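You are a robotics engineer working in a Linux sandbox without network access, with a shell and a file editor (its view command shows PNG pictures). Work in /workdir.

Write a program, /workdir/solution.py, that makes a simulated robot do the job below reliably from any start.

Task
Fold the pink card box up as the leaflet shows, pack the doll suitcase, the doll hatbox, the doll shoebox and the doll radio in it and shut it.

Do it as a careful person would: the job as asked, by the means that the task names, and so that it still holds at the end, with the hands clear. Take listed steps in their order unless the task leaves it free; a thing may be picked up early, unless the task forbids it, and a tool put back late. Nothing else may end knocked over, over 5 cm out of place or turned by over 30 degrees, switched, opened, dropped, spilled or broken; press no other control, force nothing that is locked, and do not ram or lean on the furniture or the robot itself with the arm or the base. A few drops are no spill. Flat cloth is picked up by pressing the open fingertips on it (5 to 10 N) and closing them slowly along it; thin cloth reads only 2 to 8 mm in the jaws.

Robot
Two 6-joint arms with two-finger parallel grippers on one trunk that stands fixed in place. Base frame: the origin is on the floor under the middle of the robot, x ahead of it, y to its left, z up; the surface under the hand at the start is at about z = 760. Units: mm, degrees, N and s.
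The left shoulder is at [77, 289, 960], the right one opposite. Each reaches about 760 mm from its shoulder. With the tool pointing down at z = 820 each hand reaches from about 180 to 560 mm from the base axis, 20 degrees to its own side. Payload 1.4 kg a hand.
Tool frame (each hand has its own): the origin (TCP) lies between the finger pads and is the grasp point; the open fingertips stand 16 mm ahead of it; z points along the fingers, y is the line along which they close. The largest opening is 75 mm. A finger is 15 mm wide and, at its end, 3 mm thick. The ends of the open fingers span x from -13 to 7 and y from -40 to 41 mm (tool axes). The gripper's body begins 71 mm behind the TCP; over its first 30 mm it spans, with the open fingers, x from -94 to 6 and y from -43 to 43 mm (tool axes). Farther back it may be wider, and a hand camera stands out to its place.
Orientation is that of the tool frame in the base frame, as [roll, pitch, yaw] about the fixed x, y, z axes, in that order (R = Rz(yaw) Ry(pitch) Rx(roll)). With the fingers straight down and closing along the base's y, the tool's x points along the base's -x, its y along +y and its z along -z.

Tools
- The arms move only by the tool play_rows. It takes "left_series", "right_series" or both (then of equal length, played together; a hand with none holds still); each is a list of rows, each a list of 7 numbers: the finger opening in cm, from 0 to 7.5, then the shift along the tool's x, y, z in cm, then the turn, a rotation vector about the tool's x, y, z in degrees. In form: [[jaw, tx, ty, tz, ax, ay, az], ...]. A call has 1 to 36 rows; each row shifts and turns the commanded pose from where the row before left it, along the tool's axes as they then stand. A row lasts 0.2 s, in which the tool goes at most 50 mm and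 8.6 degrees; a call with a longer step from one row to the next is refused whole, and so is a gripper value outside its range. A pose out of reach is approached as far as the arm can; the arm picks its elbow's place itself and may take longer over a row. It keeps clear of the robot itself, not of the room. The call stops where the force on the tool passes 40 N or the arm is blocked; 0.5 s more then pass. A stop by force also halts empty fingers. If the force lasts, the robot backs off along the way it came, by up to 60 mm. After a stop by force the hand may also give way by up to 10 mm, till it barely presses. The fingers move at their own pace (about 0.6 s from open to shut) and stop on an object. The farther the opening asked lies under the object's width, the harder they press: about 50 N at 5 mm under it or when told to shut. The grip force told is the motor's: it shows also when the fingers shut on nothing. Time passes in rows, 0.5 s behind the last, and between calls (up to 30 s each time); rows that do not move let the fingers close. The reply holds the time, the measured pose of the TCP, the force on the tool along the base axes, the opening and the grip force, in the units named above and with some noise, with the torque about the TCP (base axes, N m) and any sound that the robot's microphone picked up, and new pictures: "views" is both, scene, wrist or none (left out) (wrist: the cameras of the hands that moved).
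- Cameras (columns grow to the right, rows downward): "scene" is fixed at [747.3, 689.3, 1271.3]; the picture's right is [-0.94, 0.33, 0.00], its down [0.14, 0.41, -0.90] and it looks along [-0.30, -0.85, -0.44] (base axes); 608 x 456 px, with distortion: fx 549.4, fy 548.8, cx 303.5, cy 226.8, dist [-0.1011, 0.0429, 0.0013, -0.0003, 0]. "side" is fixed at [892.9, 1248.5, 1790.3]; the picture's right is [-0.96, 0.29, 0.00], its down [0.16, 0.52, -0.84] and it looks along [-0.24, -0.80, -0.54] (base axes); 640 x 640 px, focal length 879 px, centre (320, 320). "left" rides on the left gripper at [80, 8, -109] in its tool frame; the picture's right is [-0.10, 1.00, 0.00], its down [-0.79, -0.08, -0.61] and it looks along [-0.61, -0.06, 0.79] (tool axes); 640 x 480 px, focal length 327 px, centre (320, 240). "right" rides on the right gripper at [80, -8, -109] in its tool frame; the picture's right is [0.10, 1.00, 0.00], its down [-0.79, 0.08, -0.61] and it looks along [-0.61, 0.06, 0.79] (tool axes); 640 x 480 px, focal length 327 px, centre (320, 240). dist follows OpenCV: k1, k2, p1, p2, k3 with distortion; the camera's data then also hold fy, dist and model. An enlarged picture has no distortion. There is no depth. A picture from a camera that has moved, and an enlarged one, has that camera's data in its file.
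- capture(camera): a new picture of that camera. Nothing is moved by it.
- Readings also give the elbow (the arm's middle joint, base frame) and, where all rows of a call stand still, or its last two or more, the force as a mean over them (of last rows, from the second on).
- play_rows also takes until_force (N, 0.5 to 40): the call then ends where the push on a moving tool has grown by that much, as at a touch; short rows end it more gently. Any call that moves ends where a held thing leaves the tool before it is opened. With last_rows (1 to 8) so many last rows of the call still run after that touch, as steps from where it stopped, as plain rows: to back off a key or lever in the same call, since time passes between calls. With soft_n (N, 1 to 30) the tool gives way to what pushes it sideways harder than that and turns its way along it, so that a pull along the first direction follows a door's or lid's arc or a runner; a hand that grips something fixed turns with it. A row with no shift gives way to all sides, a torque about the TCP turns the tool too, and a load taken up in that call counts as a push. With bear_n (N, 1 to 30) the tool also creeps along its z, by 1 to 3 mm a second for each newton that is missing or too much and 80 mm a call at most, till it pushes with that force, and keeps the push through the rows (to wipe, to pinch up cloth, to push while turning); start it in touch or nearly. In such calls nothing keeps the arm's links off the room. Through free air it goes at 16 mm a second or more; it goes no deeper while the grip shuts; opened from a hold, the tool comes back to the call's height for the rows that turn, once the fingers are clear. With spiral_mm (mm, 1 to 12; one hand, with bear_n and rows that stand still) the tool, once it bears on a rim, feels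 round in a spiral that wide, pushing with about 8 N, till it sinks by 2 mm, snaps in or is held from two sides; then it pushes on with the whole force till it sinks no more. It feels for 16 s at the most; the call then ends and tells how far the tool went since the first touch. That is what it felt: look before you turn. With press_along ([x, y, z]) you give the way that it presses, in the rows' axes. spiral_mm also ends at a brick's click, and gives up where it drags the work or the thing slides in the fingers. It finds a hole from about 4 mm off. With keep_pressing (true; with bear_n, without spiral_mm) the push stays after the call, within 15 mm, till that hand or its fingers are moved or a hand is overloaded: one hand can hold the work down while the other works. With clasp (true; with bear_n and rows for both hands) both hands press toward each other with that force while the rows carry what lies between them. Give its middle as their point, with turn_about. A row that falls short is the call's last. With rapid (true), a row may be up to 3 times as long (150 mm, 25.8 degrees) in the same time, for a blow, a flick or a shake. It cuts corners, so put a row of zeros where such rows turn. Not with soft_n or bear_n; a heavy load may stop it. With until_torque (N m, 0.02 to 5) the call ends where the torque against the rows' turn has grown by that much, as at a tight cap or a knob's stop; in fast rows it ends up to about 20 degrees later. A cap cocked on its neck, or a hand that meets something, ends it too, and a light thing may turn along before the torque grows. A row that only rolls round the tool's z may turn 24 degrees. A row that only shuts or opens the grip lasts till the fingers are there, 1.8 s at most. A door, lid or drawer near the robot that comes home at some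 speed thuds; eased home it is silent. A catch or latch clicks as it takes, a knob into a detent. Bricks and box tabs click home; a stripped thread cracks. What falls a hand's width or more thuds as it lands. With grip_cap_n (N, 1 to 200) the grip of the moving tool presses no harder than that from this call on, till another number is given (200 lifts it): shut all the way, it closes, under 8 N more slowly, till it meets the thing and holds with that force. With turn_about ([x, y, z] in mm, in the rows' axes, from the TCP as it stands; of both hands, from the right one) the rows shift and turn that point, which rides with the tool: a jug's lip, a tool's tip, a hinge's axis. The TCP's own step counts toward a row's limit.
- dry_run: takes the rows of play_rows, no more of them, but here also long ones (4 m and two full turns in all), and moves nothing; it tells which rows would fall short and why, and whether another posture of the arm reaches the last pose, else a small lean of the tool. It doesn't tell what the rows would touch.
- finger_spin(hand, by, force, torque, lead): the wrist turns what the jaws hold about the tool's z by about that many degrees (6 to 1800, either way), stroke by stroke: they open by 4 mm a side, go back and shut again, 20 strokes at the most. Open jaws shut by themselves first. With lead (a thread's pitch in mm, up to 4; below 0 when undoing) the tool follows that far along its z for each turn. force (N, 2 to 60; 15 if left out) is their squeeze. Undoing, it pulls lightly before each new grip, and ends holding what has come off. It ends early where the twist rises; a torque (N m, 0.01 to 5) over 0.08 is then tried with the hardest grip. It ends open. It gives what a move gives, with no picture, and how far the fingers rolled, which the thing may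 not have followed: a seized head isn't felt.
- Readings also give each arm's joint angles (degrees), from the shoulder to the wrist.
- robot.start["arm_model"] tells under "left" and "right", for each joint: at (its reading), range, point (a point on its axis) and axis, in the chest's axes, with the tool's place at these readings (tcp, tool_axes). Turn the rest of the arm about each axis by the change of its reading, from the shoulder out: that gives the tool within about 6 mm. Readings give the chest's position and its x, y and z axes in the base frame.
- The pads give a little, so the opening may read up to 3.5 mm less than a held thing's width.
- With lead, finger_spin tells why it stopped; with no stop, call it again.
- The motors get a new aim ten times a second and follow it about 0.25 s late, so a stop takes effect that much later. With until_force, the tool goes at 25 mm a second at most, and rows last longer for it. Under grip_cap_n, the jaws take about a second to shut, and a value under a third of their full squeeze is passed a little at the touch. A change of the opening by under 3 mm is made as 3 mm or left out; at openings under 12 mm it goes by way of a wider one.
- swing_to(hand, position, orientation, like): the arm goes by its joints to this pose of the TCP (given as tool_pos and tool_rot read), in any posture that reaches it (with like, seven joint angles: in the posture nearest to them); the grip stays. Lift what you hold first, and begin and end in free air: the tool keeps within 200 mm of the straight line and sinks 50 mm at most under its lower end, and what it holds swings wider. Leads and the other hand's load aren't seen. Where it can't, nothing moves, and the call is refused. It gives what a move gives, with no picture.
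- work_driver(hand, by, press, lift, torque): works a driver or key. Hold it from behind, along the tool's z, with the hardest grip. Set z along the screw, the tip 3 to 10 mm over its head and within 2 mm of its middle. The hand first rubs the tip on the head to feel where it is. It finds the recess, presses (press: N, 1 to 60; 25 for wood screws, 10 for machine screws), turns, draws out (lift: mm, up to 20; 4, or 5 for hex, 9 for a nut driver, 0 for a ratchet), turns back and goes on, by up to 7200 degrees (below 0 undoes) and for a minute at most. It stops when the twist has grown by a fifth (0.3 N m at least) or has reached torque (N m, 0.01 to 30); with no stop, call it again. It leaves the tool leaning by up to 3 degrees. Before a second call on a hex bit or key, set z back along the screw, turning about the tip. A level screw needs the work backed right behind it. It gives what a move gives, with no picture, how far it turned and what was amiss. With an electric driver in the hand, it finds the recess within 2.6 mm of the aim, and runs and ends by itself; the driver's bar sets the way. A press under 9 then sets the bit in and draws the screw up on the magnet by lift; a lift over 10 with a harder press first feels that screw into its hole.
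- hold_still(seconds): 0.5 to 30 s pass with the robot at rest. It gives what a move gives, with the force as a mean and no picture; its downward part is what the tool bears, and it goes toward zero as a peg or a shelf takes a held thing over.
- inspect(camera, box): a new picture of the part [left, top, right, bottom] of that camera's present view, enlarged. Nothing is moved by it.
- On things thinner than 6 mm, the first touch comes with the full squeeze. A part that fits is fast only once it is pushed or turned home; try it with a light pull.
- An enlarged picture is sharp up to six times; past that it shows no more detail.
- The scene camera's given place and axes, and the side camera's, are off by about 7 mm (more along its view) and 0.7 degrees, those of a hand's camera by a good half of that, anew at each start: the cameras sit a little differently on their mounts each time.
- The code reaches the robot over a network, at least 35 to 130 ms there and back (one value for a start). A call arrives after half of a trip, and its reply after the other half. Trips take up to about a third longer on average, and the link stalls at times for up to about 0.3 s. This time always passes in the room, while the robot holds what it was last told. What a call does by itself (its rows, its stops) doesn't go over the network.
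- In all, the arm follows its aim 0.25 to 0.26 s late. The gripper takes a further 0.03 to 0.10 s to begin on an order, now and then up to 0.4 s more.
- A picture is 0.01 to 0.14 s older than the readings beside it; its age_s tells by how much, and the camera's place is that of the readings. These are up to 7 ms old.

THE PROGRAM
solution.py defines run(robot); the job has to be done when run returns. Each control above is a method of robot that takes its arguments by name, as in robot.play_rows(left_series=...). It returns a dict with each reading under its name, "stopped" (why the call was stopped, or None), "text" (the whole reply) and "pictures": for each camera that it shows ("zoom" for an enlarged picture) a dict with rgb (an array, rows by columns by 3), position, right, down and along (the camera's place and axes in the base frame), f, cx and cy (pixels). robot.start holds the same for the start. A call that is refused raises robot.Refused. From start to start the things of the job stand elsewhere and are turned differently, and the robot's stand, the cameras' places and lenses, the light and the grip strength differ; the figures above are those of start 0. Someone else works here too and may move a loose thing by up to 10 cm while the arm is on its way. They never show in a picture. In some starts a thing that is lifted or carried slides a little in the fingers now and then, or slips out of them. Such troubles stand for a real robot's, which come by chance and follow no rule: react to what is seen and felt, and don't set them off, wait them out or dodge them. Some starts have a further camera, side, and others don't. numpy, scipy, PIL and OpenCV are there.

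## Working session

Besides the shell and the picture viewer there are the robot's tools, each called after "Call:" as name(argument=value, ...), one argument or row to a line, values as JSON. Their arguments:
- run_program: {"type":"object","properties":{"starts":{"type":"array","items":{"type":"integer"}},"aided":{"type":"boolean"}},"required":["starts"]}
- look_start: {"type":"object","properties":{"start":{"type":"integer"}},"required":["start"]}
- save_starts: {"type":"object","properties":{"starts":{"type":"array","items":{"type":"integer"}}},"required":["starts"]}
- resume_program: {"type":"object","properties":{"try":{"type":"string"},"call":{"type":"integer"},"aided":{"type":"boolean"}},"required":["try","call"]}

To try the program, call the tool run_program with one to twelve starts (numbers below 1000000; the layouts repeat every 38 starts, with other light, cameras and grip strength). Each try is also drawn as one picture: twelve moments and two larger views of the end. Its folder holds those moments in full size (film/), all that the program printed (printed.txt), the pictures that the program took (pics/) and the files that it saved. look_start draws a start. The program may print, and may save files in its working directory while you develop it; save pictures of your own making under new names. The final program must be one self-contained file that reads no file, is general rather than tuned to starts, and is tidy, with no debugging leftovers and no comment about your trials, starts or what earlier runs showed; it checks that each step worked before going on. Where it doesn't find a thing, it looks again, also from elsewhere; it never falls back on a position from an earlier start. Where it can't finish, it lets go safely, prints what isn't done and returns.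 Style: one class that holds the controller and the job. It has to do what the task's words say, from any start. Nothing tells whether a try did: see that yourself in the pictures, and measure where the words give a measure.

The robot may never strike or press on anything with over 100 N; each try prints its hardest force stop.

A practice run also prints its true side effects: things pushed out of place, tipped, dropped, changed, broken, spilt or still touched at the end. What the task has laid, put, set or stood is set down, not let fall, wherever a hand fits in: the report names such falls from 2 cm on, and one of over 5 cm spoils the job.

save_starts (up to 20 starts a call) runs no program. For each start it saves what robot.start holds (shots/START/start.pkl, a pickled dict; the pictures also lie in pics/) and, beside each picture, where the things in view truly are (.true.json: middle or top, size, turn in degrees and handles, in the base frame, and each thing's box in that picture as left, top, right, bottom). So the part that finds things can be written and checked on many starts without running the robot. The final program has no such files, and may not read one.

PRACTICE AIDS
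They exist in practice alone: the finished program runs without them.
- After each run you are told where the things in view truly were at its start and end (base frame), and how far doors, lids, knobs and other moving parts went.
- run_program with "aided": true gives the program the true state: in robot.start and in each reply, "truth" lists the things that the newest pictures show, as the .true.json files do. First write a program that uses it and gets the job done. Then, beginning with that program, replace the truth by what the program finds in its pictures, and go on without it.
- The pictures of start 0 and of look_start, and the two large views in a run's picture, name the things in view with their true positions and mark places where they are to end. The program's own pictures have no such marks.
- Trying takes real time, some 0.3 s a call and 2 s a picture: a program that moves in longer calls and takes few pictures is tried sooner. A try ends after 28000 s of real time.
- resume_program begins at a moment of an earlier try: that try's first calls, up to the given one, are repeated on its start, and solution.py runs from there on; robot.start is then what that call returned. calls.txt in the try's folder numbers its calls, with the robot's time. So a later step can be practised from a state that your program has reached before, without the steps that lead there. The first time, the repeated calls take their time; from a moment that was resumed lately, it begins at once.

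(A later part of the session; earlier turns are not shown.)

```bash
cd /workdir/src && cat a_geom.py
```

```text
"""Folds the pink card box, packs the four doll things in it and shuts it.

Lengths are in mm, angles in degrees. The box frame has its origin on the table under the middle of the
box's bottom, x to the box's right, y toward its lid and z up.
"""
import re
from contextlib import suppress
from copy import copy
from functools import lru_cache, reduce
from itertools import permutations, product
from types import SimpleNamespace

import cv2
import numpy as np
from scipy import ndimage
from scipy.spatial.transform import Rotation

TABLE = 760.0
X, Y, Z = np.eye(3)


def turn(vector):
    """Rotation matrices of rotation vectors."""
    vector = np.asarray(vector, float)
    return Rotation.from_rotvec(vector.reshape(-1, 3), degrees=True).as_matrix().reshape(vector.shape + (3,))


def about(axis, angle):
    """Rotation matrices of angles about one axis."""
    cross = np.cross(np.eye(3), axis)
    return np.eye(3) + np.multiply.outer(sin(angle), cross) + np.multiply.outer(1 - cos(angle), cross @ cross)


def turn_of(matrix):
    return Rotation.from_matrix(matrix).as_rotvec(degrees=True)


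def apply(matrix, vector):
    return (matrix @ np.asarray(vector, float)[..., None])[..., 0]


def unit(vector):
    return vector / np.maximum(np.linalg.norm(vector, axis=-1, keepdims=True), 1e-9)


def sin(angle):
    return np.sin(np.radians(angle))


def cos(angle):
    return np.cos(np.radians(angle))


def atan2(y, x):
    return np.degrees(np.arctan2(y, x))


def acos(value):
    return np.degrees(np.arccos(np.clip(value, -1, 1)))


def varied(move, **changes):
    return SimpleNamespace(**vars(move) | changes)


def variant(move, number):
    """One of a move's variants."""
    return varied(move, **{name: value[number] for name, value in vars(move).items()
                           if isinstance(value, np.ndarray) and len(value) == len(move.merit)})


# ---------------------------------------------------------------- the arms

SIDE = {'left': 1, 'right': -1}
OTHER = {'left': 'right', 'right': 'left'}
LIMITS = np.array([[-148, 173], [-88, 118], [2, 175], [-88, 88], [2, 178], [-118, 118.]])
FLANGE = np.array([[0, 0, 1], [0, 1, 0], [-1, 0, 0.]])
DOWN = np.diag([-1., 1, -1])
UPPER, FORE, WRIST, HAND = 264.0, 252.24, 74.0, np.array([44, 0, 166.3])
FORE_BEND, TIP = 13.76, np.array([.75, 0, 15.5])
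STIFFNESS = np.array([80, 80, 80, 10, 10, 10.])  # N m for a radian
GIVE = 195  # how far the tool may be sent beyond what it touches before the arm counts as blocked
MOUNT = {hand: (np.array([[-.0976 * s, .9952, 0], [-.787, -.0772 * s, -.6122], [-.6093, -.0597 * s, .7907]]).T,
                np.array([80, 7.8 * s, -109.4])) for hand, s in SIDE.items()}


def arm_foot(hand):
    return np.array([60, 300. * SIDE[hand], 960])


def chain(hand, q):
    """The tool's place and axes, and a point on and the direction of each joint's axis."""
    q, s = np.asarray(q, float), SIDE[hand]
    plane = about(Z, -s * q[..., 0])
    out, across = plane[..., 0], plane[..., 1]
    slope = q[..., 1] + q[..., 2] - 90
    pitch = slope + q[..., 3]
    points = [arm_foot(hand) + 0 * out]
    for length, dip in ((20, 0 * slope), (UPPER, q[..., 1] - 90), (FORE, slope - FORE_BEND), (WRIST, pitch)):
        points.append(points[-1] + length * (cos(dip)[..., None] * out - sin(dip)[..., None] * Z))
    wrist = plane @ about(Y, pitch)
    axes = wrist @ about(Z, s * (q[..., 4] - 90)) @ about(X, -s * q[..., 5]) @ FLANGE
    directions = [-s * plane[..., 2], across, across, across, s * wrist[..., 2], -s * axes[..., 2]]
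    return points[-1] + axes @ HAND, axes, np.stack(points + points[-1:], -2), np.stack(directions, -2)


def forward(hand, q):
    return chain(hand, q)[:2]


def inverse(hand, place, axes):
    """Joint angles for tool poses, and how far they stay inside the arm's reach and limits."""
    s = SIDE[hand]
    wrist = place - axes @ HAND - arm_foot(hand)
    far = np.hypot(wrist[..., 0], wrist[..., 1])
    east, north = wrist[..., :1] / far[..., None], wrist[..., 1:2] / far[..., None]
    out, across, up = east * axes[..., 0, :] + north * axes[..., 1, :], east * axes[..., 1, :] - north * axes[..., 0, :], axes[..., 2, :]
    level = np.hypot(out[..., 2], up[..., 2]) + 1e-9
    ahead, down = out[..., 2] / level, -up[..., 2] / level
    r, z = far - 20 - WRIST * ahead, wrist[..., 2] + WRIST * down
    span = np.hypot(r, z)
    elbow = 180 + FORE_BEND - acos((UPPER ** 2 + FORE ** 2 - span ** 2) / (2 * UPPER * FORE))
    shoulder = 90 - atan2(z, r) - acos((UPPER ** 2 + span ** 2 - FORE ** 2) / (2 * UPPER * span))
    roll = atan2(across[..., 0] / level, -down * out[..., 0] - ahead * up[..., 0])
    q = np.stack([-s * atan2(wrist[..., 1], wrist[..., 0]), shoulder, elbow, atan2(down, ahead) - shoulder - elbow + 90,
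                  90 + s * atan2(across[..., 2], level), -s * roll], -1)
    return q, np.minimum(joint_room(q), UPPER + FORE - span)


def jacobian(hand, q, point):
    """Metres that a point of the tool goes for a radian of each joint."""
    _, _, points, directions = chain(hand, q)
    return np.cross(directions, point - points) / 1000


def shift_by(hand, q, change):
    """How far a change of the joints takes the tool."""
    return np.linalg.norm(forward(hand, q + change)[0] - forward(hand, q)[0], axis=-1)


def joint_room(q):
    return np.minimum(q - LIMITS[:, 0], LIMITS[:, 1] - q).min(-1)


def finger_points(side, opening):
    """Corners of slices through one finger, in the tool frame."""
    slices = ((15.5, -5, 2.2), (8, -13, 3.6), (0, -22, 5), (-13, -39, 7), (-26, -58, 12), (-45, -95, 20), (-65, -95, 23))
    return np.array([[[x, side * (opening / 2 + y), z] for x, y in ((6.5, 0), (6.5, thick), (back, thick), (back, 0))]
                     for z, back, thick in slices])


def finger_tip(side, opening):
    return TIP + np.multiply.outer(side * opening / 2, Y)


@lru_cache(64)
def hand_balls(opening):
    """Balls [x, y, z, radius] that outline the hand, in the tool frame."""
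    balls = []
    for side in (1, -1):
        slices = finger_points(side, opening)
        for upper, lower in zip(slices[:-1], slices[1:]):
            for u in (0, .5):
                a, b, c, d = upper + u * (lower - upper)
                count = int((a[0] - d[0]) / 9) + 2
                balls += [[*p, 0] for p in np.r_[np.linspace(a, d, count), np.linspace(b, c, count)]]
    balls += [[x, y, -80, 15] for x in np.linspace(-82, -8, 5) for y in np.linspace(-30, 30, 4)]
    balls += [[-44, 0, z, 33] for z in (-110, -135, -166)]
    balls += [[x, 0, -124, 14] for x in (0, 20, 40, 60)] + [[90, 0, -117, 27]]
    return np.array(balls)


def link_balls(points, directions, side):
    """Balls that outline the wrist with its motor, the forearm and the upper arm."""
    shares = [(3, 0, 42), (3, .5, 38), (3, 1, 38)] + [(k, u, 44) for k in (1, 2) for u in (.4, .6, .8)] + \
             [(2, 0, 52), (2, .2, 50)]
    centres = [points[..., k, :] * (1 - u) + points[..., k + 1, :] * u for k, u, _ in shares]
    centres += [points[..., 4, :] + side * out * directions[..., 4, :] for out in (45, 82)]
    return np.stack(centres, -2), np.array([radius for _, _, radius in shares] + [38, 38.])


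def foremost(axes, direction, depth=99.):
    """The point of a finger's pad that lies farthest in a direction, among those near its lowest point."""
    x, z = [6.5, 6.5, -5, -13, -22, -39], [-20, 15.5, 15.5, 8, 0, -13]
    share = np.linspace(0, 5, 61)
    outline = np.c_[np.interp(share, range(6), x), 0 * share, np.interp(share, range(6), z)]
    placed = outline @ np.swapaxes(axes, -1, -2)
    near = placed[..., 2] <= placed[..., 2].min(-1, keepdims=True) + depth
    return outline[np.where(near, placed @ direction, -np.inf).argmax(-1)]


# The largest parts of a hand, for rough checks: [x, y, z, radius].
BULK = np.array([[-44, 0, -90, 55], [90, 0, -117, 37], [-44, 0, -170, 50], [-40, 0, -35, 20]])
# How far each ball of an arm may be off when the fingertips are where they should be.
LOOSE = np.r_[np.clip(.06 * (15.5 - hand_balls(0)[:, 2]), 0, 8), [8] * 13]


# ---------------------------------------------------------------- the box

def box_panels():
    """name: parent, a point on the crease, its direction, the outline (anticlockwise), its cut edges."""
    def mirror(outline):
        return [(-x, y) for x, y in outline][::-1]

    def both(half):
        return half + mirror(half)

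    panels = {
        'base': (None, (0, 0), (1, 0), both([(96.5, -71.5), (96.5, 71.5)]), []),
        'front': ('base', (0, -71.5), (-1, 0), both([(98, -119.5), (98, -71.5)]), [0, 2]),
        'top': ('front', (0, -119.5), (-1, 0), both([(93.5, -126.4), (93.5, -119.5)]), []),
        'inner': ('top', (0, -126.4), (-1, 0), both([(90.4, -172.9), (93.5, -126.4)]), [0, 2]),
        'back': ('base', (0, 71.5), (1, 0), both([(96.3, 71.5), (96.3, 119.5)]), [0, 2]),
        'lid': ('back', (0, 119.5), (1, 0), both([(92, 119.5), (92, 253.2)]), []),
        'flap': ('lid', (0, 253.2), (1, 0), both([(87, 253.2), (75.3, 293.5)]), [0, 1, 2])}
    for tag, s in (('R', 1), ('L', -1)):
        for name, parent, point, axis, outline, cuts in (
                ('side', 'base', (96.5, 0), (0, -1), [(96.5, -68.3), (144.6, -68.3), (144.6, 68.3), (96.5, 68.3)], [1]),
                ('ear', 'side' + tag, (0, -68.3), (-1, 0),
                 [(99.6, -68.3), (99.6, -128.3), (132.8, -128.3), (142.9, -108), (142.9, -68.3)], [0, 1, 2, 3]),
                ('rear', 'side' + tag, (0, 68.3), (1, 0),
                 [(99.6, 68.3), (142.9, 68.3), (142.9, 104), (132.8, 124), (99.6, 124)], [1, 2, 3, 4]),
                ('wing', 'lid', (92, 0), (0, -1),
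                 [(92, 125), (99, 126), (107, 131), (115.5, 141), (124, 153), (132, 170), (132, 231.4), (92, 247)],
                 [1, 2, 3, 4, 5, 6])):
            if s < 0:
                outline, cuts = mirror(outline), [(len(outline) - 2 - i) % len(outline) for i in cuts]
            panels[name + tag] = (parent, (s * point[0], point[1]), (axis[0], s * axis[1]), outline, cuts)
    return {name: (parent, np.array([*point, 1.5]), np.array([*axis, 0.]), np.array(outline, float), cuts)
            for name, (parent, point, axis, outline, cuts) in panels.items()}


PANELS = box_panels()
NAMES = list(PANELS)
NUMBER = {name: k for k, name in enumerate(NAMES)}
SWINGS = np.array([(-45, 175) if 'ear' in name else (0, 96 if name in ('front', 'back', 'lid') else 120) for name in NAMES])
TORQUE = 190.0  # N mm that it takes to fold a long crease
AJAR = 63  # the lid's angle while its flap is bent in
MIDDLE, RIM = ((-60, -55), (60, 55)), ((-40, -67), (40, -66.5))
# A panel's width, the stretch of its edge where it is pushed, and where the box is then held down.
STROKES = {'sideL': (48.1, (-40, 40), MIDDLE), 'sideR': (48.1, (-40, 40), MIDDLE), 'flap': (40.3, (-40, 40), ((-45, 135), (45, 190))),
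           'wingL': (40, (182, 220), ((-25, 150), (70, 225))), 'wingR': (40, (182, 220), ((-70, 150), (25, 225)))}
# Where a wall that stands is gripped: between two points of the flat blank, and the way in from its edge.
GRIPS = {'sideL': ([(-130, -35, 1.5), (-130, 48, 1.5)], X), 'sideR': ([(130, -35, 1.5), (130, 48, 1.5)], -X),
         'wingL': ([(-117, 168, 1.5), (-117, 205, 1.5)], X), 'wingR': ([(117, 168, 1.5), (117, 205, 1.5)], -X),
         'front': ([(-70, -113, 4), (70, -113, 4)], Y)}
# Where a panel is held down, and by which walls the rest of the blank is then tipped up.
TIPPING = {'front': (((-22, -92), (22, -83)), ('sideL', 'sideR')),
           'sideL': (((-116, -30), (-107, 30)), ('sideR',)), 'sideR': (((107, -30), (116, 30)), ('sideL',)),
           'wingL': (((-109, 182), (-102, 212)), ('sideR', 'wingR')), 'wingR': (((102, 182), (109, 212)), ('sideL', 'wingL')),
           'flap': (((-25, 263), (25, 270)), ('sideL', 'sideR', 'wingL', 'wingR'))}


def carriers(name):
    """The panels whose creases move this one."""
    return [name] + carriers(PANELS[name][0]) if PANELS[name][0] else []


CARRIED = np.array([[other in carriers(name) for other in NAMES] for name in NAMES])


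def panel_frames(angles):
    """Turn and shift that take each panel from the flat blank to its place in the box frame."""
    turns = np.moveaxis(turn(np.array([panel[2] for panel in PANELS.values()]) * np.asarray(angles)[..., None]), -3, 0)
    axes, shifts = [turns[0]], [0 * turns[0, ..., 0]]
    for k, (parent, point, *_) in list(enumerate(PANELS.values()))[1:]:
        axes.append(axes[NUMBER[parent]] @ turns[k])
        shifts.append(apply(axes[NUMBER[parent]], point - turns[k] @ point) + shifts[NUMBER[parent]])
    return np.stack(axes, -3), np.stack(shifts, -2)


def edge_samples(step=4):
    """Rows [panel, x, y, outward x, outward y, kind] along the panels' edges: 0 for a fold, 1 for a cut, 2 for a slot."""
    rows = []
    for k, (name, (*_, outline, cuts)) in enumerate(PANELS.items()):
        edges = [(a, b, i in cuts) for i, (a, b) in enumerate(zip(outline, np.roll(outline, -1, 0)))]
        if name == 'base':
            for x0, x1 in ((34.5, 71.1), (-71.1, -34.5)):
                edges += [((x0, -62.8), (x1, -62.8), 2), ((x1, -67.5), (x0, -67.5), 2)]
        if name == 'inner':
            edges[3:] = [((x0, y), (x1, y), 1) for x0, x1, y in ((-90.4, -71, -172.9), (-68, -38, -175.7), (-35, 35, -172.9),
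                                                                 (38, 68, -175.7), (71, 90.4, -172.9))]
        for a, b, kind in edges:
            way = np.subtract(b, a)
            count, along = max(1, int(np.linalg.norm(way) / step)), unit(way)
            rows += [[k, *(a + way * (i + .5) / count), along[1], -along[0], kind] for i in range(count)]
    return np.array(rows)


EDGES = edge_samples()


def outside(name, flat):
    """How far points of the flat blank lie outside a panel's outline (below zero: inside)."""
    outline = PANELS[name][3]
    along = unit(np.roll(outline, -1, 0) - outline)
    normals = np.c_[along[:, 1], -along[:, 0]]
    return (flat[..., :2] @ normals.T - (outline * normals).sum(1)).max(-1)


def card_samples(step=18):
    """Rows [panel, x, y] spread over the blank."""
    rows = []
    for k, (name, (*_, outline, _)) in enumerate(PANELS.items()):
        lines = [np.linspace(low, high, int((high - low) / step) + 2) for low, high in zip(outline.min(0), outline.max(0))]
        grid = np.array(list(product(*lines)))
        rows += [[k, *point] for point in (*grid[outside(name, grid) < .1], *outline)]
    return np.unique(rows, axis=0)


CARD = card_samples()


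def card_points(frames):
    k = CARD[:, 0].astype(int)
    return apply(frames[0][..., k, :, :], np.c_[CARD[:, 1:], 0 * k + 1.5]) + frames[1][..., k, :]


def tilted(frames, angle):
    """The panels' frames when the box rides on its front edge."""
    swing, edge = about(X, angle), -73 * Y
    return swing @ frames[0], (frames[1] - edge) @ swing.T + edge


def panel_gap(frames, name, points):
    """Distance of points of the box frame from a panel."""
    k = NUMBER[name]
    flat = (points - frames[1][k]) @ frames[0][k]
    beside, above = outside(name, flat), abs(flat[..., 2] - 1.5) - 1.5
    return np.hypot(np.maximum(beside, 0), np.maximum(above, 0)) + np.minimum(np.maximum(beside, above), 0)


def card_between(frames, eye, points, own, upto=.995):
    """Whether the ray from the eye to each point meets a panel other than its own. Frames and eye may be stacks."""
    met, rays = np.zeros(points.shape[:-1], bool), points - eye[..., None, :]
    for k, name in enumerate(NAMES):
        turns = frames[0][..., k, :, :]
        start, ray = (eye - frames[1][..., k, :])[..., None, :] @ turns, rays @ turns
        share = (1.5 - start[..., 2]) / np.where(abs(ray[..., 2]) < 1e-9, 1e-9, ray[..., 2])
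        x, y = (start[..., i] + share * ray[..., i] for i in (0, 1))
        (left, near), (right, far) = PANELS[name][3].min(0), PANELS[name][3].max(0)
        close = (x > left) & (x < right) & (y > near) & (y < far) & (share > 0) & (share < upto) & (own != k)
        met[close] |= outside(name, np.c_[x[close], y[close]]) < 0
    return met


# ---------------------------------------------------------------- the things to pack

# name: size and hue
ITEMS = {'suitcase': ((60, 42, 18), 180), 'hatbox': ((44, 44, 18), 275), 'shoebox': ((50, 30, 18), 48), 'radio': ((52, 30, 17), 0)}
STOWAGE = np.array([[-84, -54], [84, 62]])  # the part of the box's bottom that its wings and flap leave free


def item_outline(name):
    """Points around an item's foot and top, from the middle of its foot."""
    angles = np.arange(0, 360, 15)
    ring = np.c_[cos(angles), sin(angles)]
    ring = ring if name == 'hatbox' else ring / abs(ring).max(1, keepdims=True)
    return np.array([[*point, z] for point in ring / 2 for z in (0, 1)]) * ITEMS[name][0]


def item_points(name, pose):
    """An item's outline in the base frame. Its pose is x, y, yaw and the height of its foot over the table."""
    return in_room(pose[None], item_outline(name))[0] + pose[3] * Z


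# ---------------------------------------------------------------- the room

CELL, CORNER, CELLS = 5, np.array([0, -800, TABLE]), np.array([220, 290, 80])
GROUND = np.stack(np.meshgrid(*map(np.arange, CELLS[:2]), 0, indexing='ij'), -1)[:, :, 0] * CELL + CORNER
LEVELS = (0, 12, 25, 45, 70, 100, 140, 190, 250, 330)
BEAM = np.array([[-120, -435, 792], [178, 435, 862]])
POSTS = ((0, 0, 45, 2000), (60, 300, 58, 950), (60, -300, 58, 950))  # x, y, radius and top of the mast and the arms' feet
AFAR = np.min([np.linalg.norm(GROUND - arm_foot(hand), axis=-1) for hand in SIDE], 0)  # from the nearer arm's foot


def cells(points):
    """Indices of the room's grid for points of the base frame."""
    return tuple(np.clip((points[..., i] - CORNER[i]) / CELL + .5, 0, CELLS[i] - 1).astype(np.intp) for i in range(points.shape[-1]))


def inside(mask):
    """How far each cell of the ground lies inside a mask."""
    return CELL * cv2.distanceTransform(np.uint8(mask), cv2.DIST_L2, 5).clip(0, 200)


def distance_field(heights):
    """Each cell's distance from the robot's beam and posts and from things of these heights on the table."""
    z = CELL * np.arange(CELLS[2], dtype=np.float32)
    beside = np.linalg.norm(GROUND[..., :2] - np.clip(GROUND[..., :2], *BEAM[:, :2]), axis=-1).astype(np.float32)
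    squares = beside[..., None] ** 2 + np.float32(z - np.clip(z, *BEAM[:, 2] - TABLE)) ** 2
    for x, y, radius, top in POSTS:
        beside = np.float32(np.linalg.norm(GROUND[..., :2] - [x, y], axis=-1, keepdims=True) - radius)
        squares = np.minimum(squares, beside.clip(0) ** 2 + (z + TABLE - top).clip(0) ** 2)
    for lower, upper in zip(LEVELS[:-1], LEVELS[1:]):
        squares = np.minimum(squares, inside(heights <= lower)[..., None] ** 2 + np.maximum(z - upper, 0) ** 2)
    return np.sqrt(squares)


def in_room(poses, points):
    """Where points of the box frame lie in the base frame, for each of many poses of the box."""
    places = np.tensordot(about(Z, poses[:, 2]), points, ([2], [-1]))
    return np.moveaxis(places, 1, -1) + np.c_[poses[:, :2], 0 * poses[:, 0] + TABLE].reshape(-1, *[1] * (points.ndim - 1), 3)


# ---------------------------------------------------------------- pictures

def project(picture, points):
    """Pixels of points given in the camera's axes."""
    x, y = (points[..., i] / np.maximum(points[..., 2], 1) for i in (0, 1))
    if picture.get('dist') is not None:
        k1, k2, p1, p2, k3 = picture['dist']
        r2 = np.minimum(x * x + y * y, 1.5)
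        gain = 1 + k1 * r2 + k2 * r2 ** 2 + k3 * r2 ** 3
        x, y = x * gain + 2 * p1 * x * y + p2 * (r2 + 2 * x * x), y * gain + p1 * (r2 + 2 * y * y) + 2 * p2 * x * y
    return np.stack([picture['f'] * x + picture['cx'], picture.get('fy', picture['f']) * y + picture['cy']], -1)


def told_camera(picture):
    u, _, v = np.linalg.svd(np.array([picture['right'], picture['down'], picture['along']], float).T)
    return u @ v, np.array(picture['position'], float)


def white_of(image):
    """The colour that grey things have in a picture."""
    light = image.max(2)
    greys = image[(np.ptp(image, axis=2) < .2 * light) & (light > 80) & (light < 250)]
    return np.median(greys / greys.mean(1, keepdims=True), 0) if len(greys) > 500 else np.ones(3, np.float32)


def card_colour(image):
    """Which pixels have the colour of the card."""
    green, blue = (image[..., i] / np.maximum(image[..., 0], 1) for i in (1, 2))
    return (green > .45) & (green < .86) & (blue - green > -.03) & (blue - green < .15) & (image[..., 0] > 22)


def tint(image, hue, card):
    """How strong the colour is in the pixels of about this hue. Where the card shows, a red has to be stronger than its pink."""
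    hues, strength, light = np.moveaxis(cv2.cvtColor(image, cv2.COLOR_RGB2HSV), -1, 0)
    return strength * (abs((hues - hue + 180) % 360 - 180) < 17) * (strength > np.where(card * (hue < 20), .55, .2)) * (light > 35)


def disc(radius):
    return cv2.getStructuringElement(cv2.MORPH_ELLIPSE, (2 * radius + 1, 2 * radius + 1))


def grown(mask, *radii):
    """A mask or an image, widened by each of these radii in turn (below zero: narrowed)."""
    mask = np.float32(mask)
    for radius in radii:
        mask = (cv2.dilate if radius > 0 else cv2.erode)(mask, disc(abs(radius)))
    return mask


def lookup(view, image, points):
    """An image of a view's size, sampled where a grid of points of the base frame shows. Zero out of sight."""
    seen = (points - view.eye) @ view.axes
    pixels = np.where(seen[..., 2:] > 40, project(view.picture, seen), -9)
    return sample(cv2.copyMakeBorder(np.float32(image), 1, 1, 1, 1, cv2.BORDER_CONSTANT), pixels + 1)


def silhouette(view, points, parts, shrink=1):
    """The pixels that some convex solids cover. Parts tells the solid that each point belongs to."""
    seen = (points - view.eye) @ view.axes
    pixels = np.int32(np.clip((project(view.picture, seen) + .5) / shrink - .5, -2000, 2000) * 16)
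    mask = np.zeros(np.array(view.free.shape) // shrink, np.uint8)
    for part in np.unique(parts[seen[:, 2] > 15]):
        cv2.fillConvexPoly(mask, cv2.convexHull(pixels[(parts == part) & (seen[:, 2] > 15)]), 1, shift=4)
    return mask > 0


def weighed(view, votes, place, shrink):
    """A view in which each pixel's vote weighs as much as its area at a place."""
    size = np.array(view.free.shape[::-1]) // shrink
    weights = np.float32(votes * view.free)[:size[1] * shrink, :size[0] * shrink]
    area = (shrink * np.linalg.norm(view.eye - place) / view.picture['f']) ** 2
    return varied(view, shrink=shrink, weights=area * cv2.resize(weights, size.tolist(), interpolation=cv2.INTER_AREA))


def cover(views, points, parts):
    return sum(view.weights[silhouette(view, points, parts, view.shrink)].sum() for view in views)


def matches(views, masks):
    """For each cell of the ground, the share of the views that show it in their masks, a little above the table."""
    seen, matching = np.moveaxis(sum(lookup(view, np.dstack([view.free, view.free & mask]), GROUND + 10 * Z)
                                     for view, mask in zip(views, masks)), -1, 0)
    return matching / (seen + .5)


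def climb(score, start, steps, halvings):
    """The best score near a start, and where it is found."""
    value, place, steps = score(start), start, np.diag(steps)
    for _ in range(halvings + 1):
        old = None
        while old != value:
            old = value
            for step in (*steps, *-steps):
                value, place = max((value, place), (score(place + step), place + step), key=lambda pair: pair[0])
        steps = steps / 2
    return value, place


def sample(image, pixels):
    pixels = pixels.astype(np.float32)
    return cv2.remap(image, pixels[..., 0], pixels[..., 1], cv2.INTER_LINEAR, borderMode=cv2.BORDER_REPLICATE)


def edge_pixels(picture, axes, eye, frames, rows, free):
    """Where rows of the card's cut edges show in a picture: their points in the flat blank, their pixels, the ways
    along and out of the card there, and whether they can be seen. Camera (box frame) and frames may be stacks."""
    def pixel(places):
        return project(picture, (places - eye[..., None, :]) @ axes)

    k = rows[:, 0].astype(int)
    turns, flat = frames[0][..., k, :, :], np.c_[rows[:, 1:3], 0 * k + 1.5]
    middles, normals, outward = apply(turns, flat) + frames[1][..., k, :], turns[..., 2], apply(turns[..., :2], rows[:, 3:5])
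    facing = (normals * unit(eye[..., None, :] - middles)).sum(-1)
    lift = 1.5 * np.sign(facing)[..., None]
    points = middles + lift * normals
    at = pixel(points)
    along = unit(pixel(points + np.cross(normals, outward)) - at)
    across = along[..., ::-1] * [1, -1]
    across *= np.sign((across * (pixel(points + outward) - at)).sum(-1, keepdims=True))
    cut = ((pixel(middles - lift * normals) - at) * across).sum(-1)
    seen = (abs(facing) > .2) & (((points - eye[..., None, :]) @ axes)[..., 2] > 30)
    seen &= (at > 3).all(-1) & (at < np.array(free.shape[::-1]) - 4).all(-1)
    seen[seen] = free[at[seen, 1].astype(int), at[seen, 0].astype(int)]
    seen &= ~card_between(frames, eye, points - 2 * outward, k) & ~card_between(frames, eye, points, k)
    outline = ~card_between(frames, eye, points + 2.5 * outward, k, 9)
    seen &= np.choose(rows[:, 5].astype(int), [outline & (cut < 0), outline | (cut > 1.5), True])
    return flat + lift * Z, at, along, across, seen


def card_edges(image, slack):
    """For twelve directions, how clearly the card's colour ends in that direction within some pixels of each pixel."""
    pink = cv2.GaussianBlur(np.clip((image[..., 0] - image[..., 1]) / (image[..., 0] + 8), 0, .5), (0, 0), BLUR)
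    slopes = np.stack([cv2.Sobel(pink, -1, *order) for order in ((1, 0), (0, 1))], -1)
    slopes *= (grown(card_colour(image), -1, 4) / np.maximum(grown(pink, 3), .15))[..., None]
    falls = [-slopes @ np.float32([cos(a), sin(a)]) - .7 * abs(slopes @ np.float32([-sin(a), cos(a)])) for a in range(0, 360, 30)]
    return np.array([cv2.GaussianBlur(grown(np.clip(GAIN * (fall - FLOOR), 0, 1), slack), (0, 0), .6 * slack) for fall in falls])


LEASTF = .35
BLUR, FLOOR, GAIN, BASE, VETO, STRONG, WEAK, HSL, FSL = .8, .2, 3, .4, .5, 7, 2, 3, 1.6


def edge_strength(edges, pixels, across):
    """How clearly the card's colour ends at pixels, in the directions given across its edge."""
    column, row = np.moveaxis(np.clip(pixels + .5, 0, np.array(edges.shape[:0:-1]) - 1).astype(int), -1, 0)
    return edges[np.round(atan2(across[..., 1], across[..., 0]) / 30).astype(int) % 12, row, column]


def support(views, poses, angles, panels):
    """For each pose and shape of the box, how well views bear out some of its panels: by their cut edges, less the
    edges and faces that should show and don't. Also how many points of the edges should show."""
    frames, boxes, origins = panel_frames(angles), about(Z, -poses[:, 2]), poses * [1, 1, 0] + TABLE * Z
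    rows, faces = EDGES[panels[EDGES[:, 0].astype(int)]], card_points(frames)[:, panels[CARD[:, 0].astype(int)]]
    total, count = 0, 0
    for view in views:
        _, at, _, across, seen = edge_pixels(view.picture, boxes @ view.axes, apply(boxes, view.eye - origins), frames, rows, view.free)
        total += (seen * (edge_strength(view.edges, at, across) - BASE)).sum(1) - VETO * lookup(view, view.bare, faces @ boxes + origins[:, None]).sum(1)
        count += seen.sum(1)
    return total, count


def fingertip(grey, guess, reach=30):
    """The pixel of a dark finger's apex near a guess, or None."""
    zoom, (x0, y0) = 4, (guess - reach).astype(int)
    grey = grey[y0:y0 + int(2.4 * reach), x0:x0 + 2 * reach].astype(np.float32)
    grey = cv2.GaussianBlur(cv2.resize(grey, None, fx=zoom, fy=zoom, interpolation=cv2.INTER_CUBIC), (0, 0), 2)
    level = (np.percentile(grey, 2) + np.percentile(grey, 60)) / 2
    for _ in range(2):
        dark = cv2.morphologyEx((grey < level).astype(np.uint8), cv2.MORPH_OPEN, np.ones((9, 9), np.uint8))
        _, labels, stats, _ = cv2.connectedComponentsWithStats(dark)
        rooted = [k for k in np.unique(labels[-1]) if k]
        if not rooted:
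            return None
        rows, columns = np.nonzero(labels == max(rooted, key=lambda k: stats[k, 4]))
        top = rows.min()
        if not 3 * zoom <= top < len(grey) - 6 * zoom:
            return None
        middle = columns[rows < top + 3 * zoom].mean()
        j = int(middle)
        level = (grey[top + 3 * zoom:top + 5 * zoom, j].mean()
                 + np.median(grey[max(0, top - 5 * zoom):top - 2 * zoom, max(0, j - 8):j + 8])) / 2
    return np.array([x0 + (middle + .5) / zoom - .5, y0 + top / zoom - .5])
```

```bash
cd /workdir/src && sed -n 1,430p b_core.py
```

```text
# The estimate: the box's x, y and yaw; its creases; for each arm the joint offsets, the camera's mount and the
# foot's place; each fixed camera's error; and the play of the joints in the newest picture.
BOX, CREASES = np.arange(3), np.arange(3, 18)
ARM = {'left': np.arange(18, 35), 'right': np.arange(35, 52)}
FIXED = {'scene': np.arange(52, 58), 'side': np.arange(58, 64)}
PLAY = np.arange(64, 70)
PARK = np.array([-10, -22, 92, 75, 90, 0.])
PLAY_SPREAD = np.array([.12, .06, .06, .1, .1, .1])


class GivenUp(Exception):
    """The job can't be finished."""


class Trouble(Exception):
    """A step can't be done."""


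class OutOfReach(Trouble):
    """A step can't be done where the box stands."""


class Stopped(Trouble):
    """A move was stopped on its way."""


class Moved(Trouble):
    """A thing isn't where a step was planned for."""


class BoxJob:
    def __init__(self, robot):
        self.robot, self.reply = robot, robot.start
        self.random = np.random.default_rng(0)
        self.x = np.zeros(70)
        spread = np.r_[15, 15, 2, [.2] * 15, ([2] * 6 + [4, 4, 9] + [.5] * 3 + [5, 5, 3, .2, .2]) * 2,
                       [7, 7, 12, .7, .7, .7] * 2, PLAY_SPREAD]
        self.P = np.diag(spread ** 2)
        self.aim = {hand: forward(hand, self.reading(hand)) for hand in SIDE}
        self.goal = {hand: self.reading(hand) for hand in SIDE}
        self.jaw = {hand: 75.0 for hand in SIDE}
        self.drag = {hand: np.array([.25, .55, .5, .38, .38, .35]) for hand in SIDE}
        self.force = {hand: np.zeros(3) for hand in SIDE}
        self.failed, self.unsure, self.bent = {hand: [] for hand in SIDE}, [], set()
        self.field, self.table, self.hold = distance_field(np.where(AFAR > 310, 300, 0)), None, None
        self.items, self.white, self.fixed, self.fallen, self.clicks = {}, {}, {}, set(), 0

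    # ------------------------------------------------------------ where things are

    def reading(self, hand):
        return np.array(self.reply[hand + '_joint angles'], float)[[0, 1, 3, 4, 5, 6]]

    def opening(self, hand):
        return float(self.reply[hand + '_grip_width'])

    def angle(self, name):
        return self.x[CREASES[NUMBER[name]]]

    def angles(self, **changes):
        angles = self.x[CREASES]
        for name, angle in changes.items():
            angles[NUMBER[name]] = angle
        return angles

    def shape(self, anchor='base', **changes):
        """The panels' frames after these changes of the creases, if one panel stays where it is."""
        (turns, shifts), (old_turns, old_shifts) = panel_frames(self.angles(**changes)), panel_frames(self.angles())
        k = NUMBER[anchor]
        back = old_turns[k] @ turns[k].T
        return back @ turns, (shifts - shifts[k]) @ back.T + old_shifts[k]

    def supposing(self, pose=None, **creases):
        """A stand-in for planning, in which the box has another pose or shape."""
        job = copy(self)
        job.x, job.P, job.items, job.hold = self.x.copy(), self.P.copy(), dict(self.items), None
        job.x[CREASES] = self.angles(**creases)
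        job.shift_box(self.x[BOX] if pose is None else pose)
        return job

    def box_frame(self, x=None):
        x = self.x if x is None else x
        return about(Z, x[2]), np.array([x[0], x[1], TABLE])

    def arm_frame(self, hand, x=None):
        """Turn and shift from the frame in which an arm's joints are reckoned to the box frame."""
        x = self.x if x is None else x
        axes, origin = self.box_frame(x)
        error = x[ARM[hand]]
        tilt = turn([*error[15:], 0])
        return axes.T @ tilt, axes.T @ (arm_foot(hand) - tilt @ arm_foot(hand) + error[12:15] - origin)

    def tool(self, hand, q=None, x=None):
        """The tool's true place and axes in the box frame, at these joint readings."""
        x = self.x if x is None else x
        axes, shift = self.arm_frame(hand, x)
        place, tool = forward(hand, (self.reading(hand) if q is None else q) + x[ARM[hand][:6]])
        return place @ axes.T + shift, axes @ tool

    def point(self, hand, tip):
        """Where a point of the tool is, in the box frame."""
        place, axes = self.tool(hand)
        return place + axes @ tip

    def joints(self, hand, place, tool):
        """The joint readings that put the tool at poses of the box frame, and the room left in reach."""
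        axes, shift = self.arm_frame(hand)
        q, room = inverse(hand, (place - shift) @ axes, axes.T @ tool)
        q = q - self.x[ARM[hand][:6]]
        return q, np.minimum(room, joint_room(q))

    def mount(self, hand, x):
        axes, place = MOUNT[hand]
        return axes @ turn(x[ARM[hand][9:12]]), place + axes @ x[ARM[hand][6:9]]

    def camera(self, picture, x):
        """A picture's camera in the box frame."""
        name = picture['name']
        if name in SIDE:
            place, tool = self.tool(name, picture['joints'][name] + x[PLAY], x)
            axes, offset = self.mount(name, x)
            return tool @ axes, place + tool @ offset
        (axes, place), (box, origin) = picture['told'], self.box_frame(x)
        return box.T @ axes @ turn(x[FIXED[name][3:]]), box.T @ (place + axes @ x[FIXED[name][:3]] - origin)

    def arm_balls(self, hand, q, opening):
        """Centres (box frame) and radii of the balls that outline an arm."""
        axes, shift = self.arm_frame(hand)
        place, tool, points, directions = chain(hand, q + self.x[ARM[hand][:6]])
        balls, (links, radii) = hand_balls(round(opening)), link_balls(points, directions, SIDE[hand])
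        centres = np.concatenate([place[..., None, :] + balls[:, :3] @ np.swapaxes(tool, -1, -2), links], -2)
        return centres @ axes.T + shift, np.r_[balls[:, 3], radii]

    # ------------------------------------------------------------ seeing

    def shoot(self, name, box=None):
        if box is None:
            return self.develop(name, self.robot.capture(camera=name)['pictures'][name])
        return self.develop(name, self.robot.inspect(camera=name, box=[int(v) for v in box])['pictures']['zoom'])

    def develop(self, name, picture):
        image = cv2.GaussianBlur(picture['rgb'].astype(np.float32), (0, 0), .6)
        if name not in self.white:
            self.white[name] = white_of(image)
        return dict(picture, name=name, image=np.float32(image / self.white[name]), told=told_camera(picture),
                    joints={hand: self.reading(hand) for hand in SIDE},
                    openings={hand: self.opening(hand) for hand in SIDE})

    def arm_mask(self, picture, x):
        """The pixels that the arms may cover."""
        axes, eye = self.camera(picture, x)
        mask = np.zeros(picture['rgb'].shape[:2], np.uint8)
        for hand in SIDE:
            q, opening = picture['joints'][hand], picture['openings'][hand]
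            place, tool = self.tool(hand, q, x)
            own = hand == picture['name']
            for side in (1, -1):
                seen = (finger_points(side, opening) @ tool.T + place - eye) @ axes
                for piece in np.concatenate([seen[:-1], seen[1:]], 1):
                    if piece[:, 2].min() > 10:
                        cv2.fillConvexPoly(mask, cv2.convexHull(np.int32(project(picture, piece))), 1)
            centres, radii = self.arm_balls(hand, q, opening)
            for centre, radius in zip((centres - eye) @ axes, radii):
                if radius > 0 and centre[2] > 2 * radius and not (own and radius > 15):
                    cv2.circle(mask, np.int32(project(picture, centre)).tolist(),
                               int(1.3 * radius * picture['f'] / centre[2]), 1, -1)
        return cv2.dilate(mask, np.ones((9, 9), np.uint8))

    def view(self, picture):
        """A picture with its camera in the base frame, the pixels that the arms leave free and those of the card."""
        (axes, eye), (box, origin) = self.camera(picture, self.x), self.box_frame()
        view = SimpleNamespace(picture=picture, image=picture['image'], axes=box @ axes, eye=origin + box @ eye,
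                               free=self.arm_mask(picture, self.x) == 0)
        return varied(view, card=grown(silhouette(view, card_points(self.shape()) @ box.T + origin, CARD[:, 0]), 3))

    def card_cover(self, views, pose, angles):
        return cover(views, in_room(np.array([pose]), card_points(panel_frames(angles)))[0], CARD[:, 0])

    def find_box(self, pictures):
        """Finds the box anywhere on the table. Gives its likeliest pose, the likeliest that is turned the other
        way round, and the area of card that bears them out."""
        views = [self.view(picture) for picture in pictures]
        masks = [card_colour(view.image) for view in views]
        votes = ndimage.gaussian_filter(matches(views, masks) ** 2, 12)
        spot, angles = GROUND[np.unravel_index(votes.argmax(), votes.shape)], self.angles()
        views = [weighed(view, 2 * mask - 1, spot, 4) for view, mask in zip(views, masks)]
        starts = [np.r_[(spot - about(Z, yaw) @ card_points(self.shape()).mean(0))[:2], yaw] for yaw in range(0, 360, 30)]
        fits = [climb(lambda pose: self.card_cover(views, pose, angles), start, [24, 24, 12], 1) for start in starts]
        fits = sorted((climb(lambda pose: self.card_cover(views, pose, angles), pose, [6, 6, 3], 2) for _, pose in fits),
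                      key=lambda fit: -fit[0])
        area, best = fits[0]
        return [best] + [pose for _, pose in fits if cos(pose[2] - best[2]) < 0][:1], area

    def settle(self, poses, pictures):
        """Studies pictures with the box near each of some poses in turn, and keeps the estimate that fits them best,
        if it fits several of each hand's."""
        trials = []
        for job in map(self.supposing, poses):
            job.forget(BOX, [15, 15, 2])
            order = sorted(pictures, key=lambda picture: (picture['name'] in FIXED, job.card_shown(picture)), reverse=True)
            scores = [job.study(picture, 3) for picture in order]
            scores = [score or job.study(picture, 3) for score, picture in zip(scores, order)]
            trials.append((sum(scores), job, [picture['name'] for score, picture in zip(scores, order) if score > 60]))
        self.trace('settle', [(round(a), j.x[BOX], ''.join(n[0] for n in names)) for a, j, names in trials])
        _, job, fitted = max(trials, key=lambda trial: trial[0])
        if min(map(fitted.count, SIDE)) < 3:
            return False
        self.x, self.P = job.x, job.P
        return True

    def find_items(self, names, pictures):
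        """Finds items by their colours and sizes, and tells whether all are there. Things that lie together are preferred."""
        views, scores = [self.view(picture) for picture in pictures], {}
        for name in names:
            votes = matches(views, [grown(tint(view.image, ITEMS[name][1], view.card), 3, -3) > 0 for view in views])
            scores[name] = ndimage.gaussian_filter(votes, 2) - 2 * ndimage.gaussian_filter(votes, 9)
        company = sum(grown(score.clip(0), 28) for score in scores.values())
        company *= self.table is None or self.field[..., 5] > 0
        spots = {name: GROUND[np.unravel_index((score * company).argmax(), score.shape)] for name, score in scores.items()}
        return all([self.fit_item(name, views, np.r_[spot[:2], 0, 4]) for name, spot in spots.items()])

    def screened(self, view, place):
        """The pixels of a view that show panels nearer than a place of the base frame."""
        (turns, shifts), (axes, origin) = self.shape(), self.box_frame()
        sides = ((((np.array([view.eye, place]) - origin) @ axes)[:, None] - shifts) * turns[:, :, 2]).sum(-1)
        nearer = (sides.prod(0) < 0)[CARD[:, 0].astype(int)]
        return silhouette(view, in_room(self.x[None, BOX], card_points((turns, shifts))[nearer])[0], CARD[nearer, 0])

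    def fit_item(self, name, views, pose, reach=45):
        """Fits an item to its colour and to the edges of its top near a pose, and tells whether it is there."""
        middle, shown = np.r_[pose[:2], TABLE + pose[3] + 9], []
        around = middle + reach * np.array([[cos(a), sin(a), z] for a in range(0, 360, 30) for z in (-.3, .3)])
        for view in views:
            strength = grown(tint(view.image, ITEMS[name][1], view.card) * silhouette(view, around, 0 * around[:, 0]), -1, 1)
            coloured = strength > .55 * grown(strength, -1).max()
            blobs = cv2.findContours(np.uint8(grown(coloured, 6)), cv2.RETR_EXTERNAL, cv2.CHAIN_APPROX_SIMPLE)[0]
            if blobs:
                coloured &= cv2.fillPoly(0 * np.uint8(coloured), [max(blobs, key=cv2.contourArea)], 1) > 0
                filled = cv2.fillConvexPoly(0 * np.uint8(coloured), cv2.convexHull(np.int32(np.argwhere(coloured)[:, ::-1])), 1)
                view = varied(view, free=view.free & ~self.screened(view, middle))
                light = np.log(view.image + 25)
                edges = np.minimum(np.linalg.norm(grown(light, 1) - grown(light, -1), axis=2), .2) * view.free
                edges = cv2.GaussianBlur(edges, (0, 0), view.picture['f'] / np.linalg.norm(view.eye - middle))
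                shown.append(varied(weighed(view, 1.4 * filled - .4, middle, 1), edges=edges))
        if max((view.weights.clip(0).sum() for view in shown), default=0) < 400:
            return False

        def score(place):
            points = item_points(name, np.r_[place, pose[3]])
            return cover(shown, points, 0 * points[:, 0]) - 3 * np.linalg.norm(place[:2] - pose[:2]) - 150 * abs(sin(place[2] - pose[2])) + \
                sum(5000 * sample(view.edges, project(view.picture, (points[None, 1::2] - view.eye) @ view.axes)).mean() for view in shown)

        start = max((np.r_[pose[:2] + step, 0] for step in product(np.arange(25 - reach, reach - 24, 10), repeat=2)), key=score)
        _, place = max((climb(score, start + yaw * Z, [8, 8, 16], 3) for yaw in pose[2] + np.arange(-45, 91, 45)), key=lambda fit: fit[0])
        self.items[name] = np.r_[place[:2], pose[2] + (name != 'hatbox') * ((place[2] - pose[2] + 90) % 180 - 90), pose[3]]
        return True

    def find_wires(self, pictures):
        """The cells of the ground where many of some enlarged pictures show a thin bright line on an even ground."""
        count = np.zeros((*GROUND.shape[:2], 2))
        for view in map(self.view, pictures):
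            light, free = np.log(cv2.GaussianBlur(view.image.mean(2), (0, 0), .7) + 25), view.free & (grown(view.card, 4) == 0)
            ridges, ground = cv2.GaussianBlur(light - grown(light, -3, 3), (0, 0), 1), grown(light, -3, 6, -3)
            lines = free & (ridges > .02 + 1.5 * np.median(ridges)) & (grown(ground, 6) - grown(ground, -6) < .11)
            count += lookup(view, np.dstack([free, free * grown(lines, 7)]), GROUND + 4 * Z)
        return (count[..., 1] > .35 * count[..., 0] + 1) & (GROUND[..., 0] > BEAM[1, 0])

    def map_room(self, pictures, wires):
        """Finds the bare table top around the flat blank, and how high the things on it may reach."""
        views, blank = [self.view(picture) for picture in pictures], in_room(self.x[None, BOX], card_points(self.shape()))[0]
        layers, marks = [], []
        for view in views:
            light = np.log(cv2.GaussianBlur(view.image, (0, 0), .8) + 25)
            card = grown(view.card * card_colour(view.image), 4)
            busy = (np.linalg.norm(grown(light, 1) - grown(light, -1), axis=2) > .13) | (np.ptp(light, axis=2) > .22)
            layers.append(np.dstack([view.free, view.free * grown(busy & view.free & (card == 0), 9, -9, 2)]))
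            grey = light.mean(2)
            seen, mark = np.moveaxis(lookup(view, np.dstack([view.free, grown(grey, 2) - grown(grey, -2)]), GROUND + 2 * Z), -1, 0)
            marks.append(np.ma.array(mark - np.percentile(mark[seen > .99], 30), mask=seen <= .99))
        heights, solid = 0, True
        for z in range(0, 280, 10):
            count = cv2.GaussianBlur(sum(lookup(view, layer, GROUND + z * Z) for view, layer in zip(views, layers)), (0, 0), 1)
            solid = solid & (count[..., 1] > .7 * count[..., 0] - .3)
            heights = np.where(solid, 1.1 * z + 22, heights)
        card = np.zeros(heights.shape)
        card[cells(blank[:, :2])] = 1
        card = grown(card, 4, -4)
        heights = np.maximum(grown(heights * (card == 0), 4, -4) * grown(heights > 0, 4, -6, 2), 12 * wires) * (card == 0)
        items = np.min([np.linalg.norm(GROUND[..., :2] - pose[:2], axis=-1) for pose in self.items.values()], 0)
        self.heights = np.min([heights, 12 + 4 * np.maximum(items - 80, 0), np.where(AFAR > 310, 330, 70)], 0)
        self.field = distance_field(self.heights)
        edges = np.ma.median(np.ma.array(marks), 0).filled(1)
        marked = (grown(ndimage.gaussian_filter(edges, .7) > .02, -1, 1) > 0) | (edges > .07)
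        patches = ndimage.label(grown(~marked & (grown(card, 3) == 0), -2, 2))[0]
        beside = in_room(self.x[None, BOX], np.array([(x, y, 0) for x in (-180, 180) for y in range(-40, 260, 10)], float))[0]
        bare = np.isin(patches, patches[cells(beside[:, :2])]) & (patches > 0)
        self.table = inside((bare | (grown(card, 5) > 0)) & (heights == 0))

    def edge_marks(self, picture, x, reach, mask):
        """Finds the card's cut edges near where the estimate x puts them."""
        *found, seen = edge_pixels(picture, *self.camera(picture, x), panel_frames(x[CREASES]), EDGES, mask == 0)
        if not seen.any():
            return None
        k, (flat, at, along, across) = EDGES[seen, 0].astype(int), (part[seen] for part in found)
        steps = np.arange(-reach - 4, reach + 4.01, .5)
        grid = at[:, None] + steps[:, None] * across[:, None]
        colour = sum(sample(picture['image'], grid + j * along[:, None]) for j in (-1, 0, 1)) / 3
        pink = colour[..., 0] - colour[..., 1]
        fall, inside = pink[:, 6:-10] - pink[:, 10:-6], pink[:, 2:-14]
        good = (inside > .14 * colour[:, 2:-14, 0]) & (inside > 14) & \
               (np.minimum(pink[:, 11:-5], pink[:, 13:-3]) < .72 * inside) & (sample(mask, grid)[:, 12:-4] == 0)
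        score = np.where(good, fall / np.maximum(inside, 1), 0)
        peak = (score >= np.roll(score, 1, 1)) & (score > np.roll(score, -1, 1)) & (score > .16)
        peak[:, [0, -1]] = False
        weight = np.where(peak, np.minimum(score, .4) * np.exp(-.5 * (steps[8:-8] / (.8 * reach)) ** 2), 0)
        found, best = weight.max(1) > 0, np.clip(weight.argmax(1), 1, fall.shape[1] - 2)
        a, b, c = (fall[np.arange(len(k)), best + j] for j in (-1, 0, 1))
        offset = steps[8:-8][best] + .5 * np.clip(.5 * (a - c) / np.minimum(a - 2 * b + c, -1e-6), -1, 1)
        return dict(panel=k[found], flat=flat[found], across=across[found], sought=k,
                    pixel=(at + offset[:, None] * across)[found])

    def edge_misses(self, picture, x, marks):
        """How far the estimate x misses the marks, in pixels, and how that changes with x."""
        axes, eye = self.camera(picture, x)
        turns, shifts = panel_frames(x[CREASES])
        k = marks['panel']
        points = apply(turns[k], marks['flat']) + shifts[k]

        def miss(p):
            return ((project(picture, (p - eye) @ axes) - marks['pixel']) * marks['across']).sum(1)

        misses = miss(points)
        slope = np.stack([miss(points + .01 * e) - misses for e in (X, Y, Z)], 1) / .01
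        by_camera = -np.c_[slope, np.radians(np.cross(points - eye, slope))]
        name = picture['name']
        free = np.r_[BOX, ARM[name], PLAY] if name in SIDE else np.r_[BOX, FIXED[name]]
        J = np.zeros((len(k), len(x)))
        for i in free:
            moved_axes, moved_eye = self.camera(picture, x + .01 * (np.arange(len(x)) == i))
            change = moved_axes @ axes.T
            J[:, i] = by_camera @ np.r_[moved_eye - eye, np.degrees(change[[2, 0, 1], [1, 2, 0]])] / .01
        for j, (_, point, axis, *_) in enumerate(PANELS.values()):
            swing = np.cross(turns[j] @ axis, points - turns[j] @ point - shifts[j])
            J[:, CREASES[j]] = np.radians((slope * swing).sum(1)) * CARRIED[k, j]
        return misses, J

    def fit(self, picture, x, reaches, mask):
        """Fits the estimate to a picture, beginning at x. Gives a score, the estimate, its information and the marks."""
        known = np.linalg.inv(self.P)
        for reach in reaches:
            marks = self.edge_marks(picture, x, reach, mask)
            if marks is None or len(marks['panel']) < 8:
                return -np.inf, x, known, None
            misses, J = self.edge_misses(picture, x, marks)
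            for scale in np.maximum(.6, reach / np.array([3, 5, 7, 9])):
                weight = .25 / (1 + (misses / scale) ** 2) ** 2 / scale ** 2
                information = known + J.T * weight @ J
                step = -np.linalg.solve(information, J.T @ (weight * misses) + known @ (x - self.x))
                x, misses = x + step, misses + J @ step
        marks['misses'] = misses
        return np.exp(-misses ** 2).sum() - (x - self.x) @ known @ (x - self.x), x, information, marks

    def guesses(self, picture, mask, count):
        """Those of many draws from the estimate's spread that put the card's edges nearest to a picture's."""
        turns, shifts = frames = self.shape()
        flat, _, _, across, seen = edge_pixels(picture, *self.camera(picture, self.x), frames, EDGES, mask == 0)
        k, edges = EDGES[seen, 0].astype(int), card_edges(picture['image'], 6) * (mask == 0)
        points = apply(turns[k], flat[seen]) + shifts[k]
        draws = self.random.multivariate_normal(self.x, 1.5 * self.P, 400)
        axes, eyes = map(np.array, zip(*(self.camera(picture, x) for x in draws)))
        scores = edge_strength(edges, project(picture, (points - eyes[:, None]) @ axes), across[seen]).sum(1)
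        return list(draws[np.argsort(-scores)[:count]])

    def study(self, picture, guesses=0):
        """Takes a picture's edges into the estimate if enough of them fit, and tells how many did."""
        self.forget(PLAY, PLAY_SPREAD)
        self.x[PLAY] = 0
        mask = self.arm_mask(picture, self.x)
        starts = [self.x] + (self.guesses(picture, mask, guesses) if guesses else [])
        reaches = (16, 10, 6, 3, 3) if guesses else (10, 6, 3, 3)
        score, x, information, marks = max((self.fit(picture, x, reaches, mask) for x in starts), key=lambda fit: fit[0])
        if marks is None or score < (.52 if guesses else LEASTF) * len(marks['sought']):
            return 0
        self.shift_box(x[BOX])
        self.x, self.P = x, np.linalg.inv(information)
        return score

    def study_fingers(self, hand, pictures):
        """The open fingertips, which stay dark in all of a hand's own pictures, tell where its camera sits."""
        pictures = [picture for picture in pictures if picture['name'] == hand]
        bright = np.sort([picture['rgb'].max(2) for picture in pictures], 0)[-2]
        for side in (1, -1):
            def pixel(x):
                axes, place = self.mount(hand, x)
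                return project(pictures[0], ([7, side * (pictures[0]['openings'][hand] / 2 + 1.3), 13.2] - place) @ axes)

            tip = fingertip(bright, pixel(0 * self.x) + [0, 4])
            if tip is not None:
                self.measure(lambda x: pixel(x) - tip, ARM[hand][6:12], .5)

    def measure(self, miss, free, spread):
        """Takes a measurement into the estimate, unless it is too unlikely."""
        misses = np.atleast_1d(miss(self.x))
        J = np.zeros((len(misses), len(self.x)))
        for i in free:
            J[:, i] = (miss(self.x + .01 * (np.arange(len(self.x)) == i)) - misses) / .01
        expected = J @ self.P @ J.T + spread ** 2 * np.eye(len(misses))
        if misses @ np.linalg.solve(expected, misses) > 12 + 2 * len(misses):
            return False
        gain = self.P @ J.T @ np.linalg.inv(expected)
        self.x, self.P = self.x - gain @ misses, self.P - gain @ expected @ gain.T
        return True

    def forget(self, which, spread):
        self.P[which], self.P[:, which] = 0, 0
        self.P[which, which] = np.square(spread)

    def doubt(self, which, spread):
        self.P[which, which] += np.square(spread)

    # ------------------------------------------------------------ keeping clear

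    def card_gaps(self, centres, radii, frames, skip):
        """The least distance of balls from the table and from each panel."""
        gaps = {'table': (centres[..., 2] - radii).min(-1)}
        columns, radii = np.moveaxis(centres, -1, 0).astype(np.float32, 'C'), np.float32(radii)
        for k, name in enumerate(NAMES):
            if name not in skip:
                corners = PANELS[name][3] @ frames[0][k][:, :2].T + frames[1][k]
```

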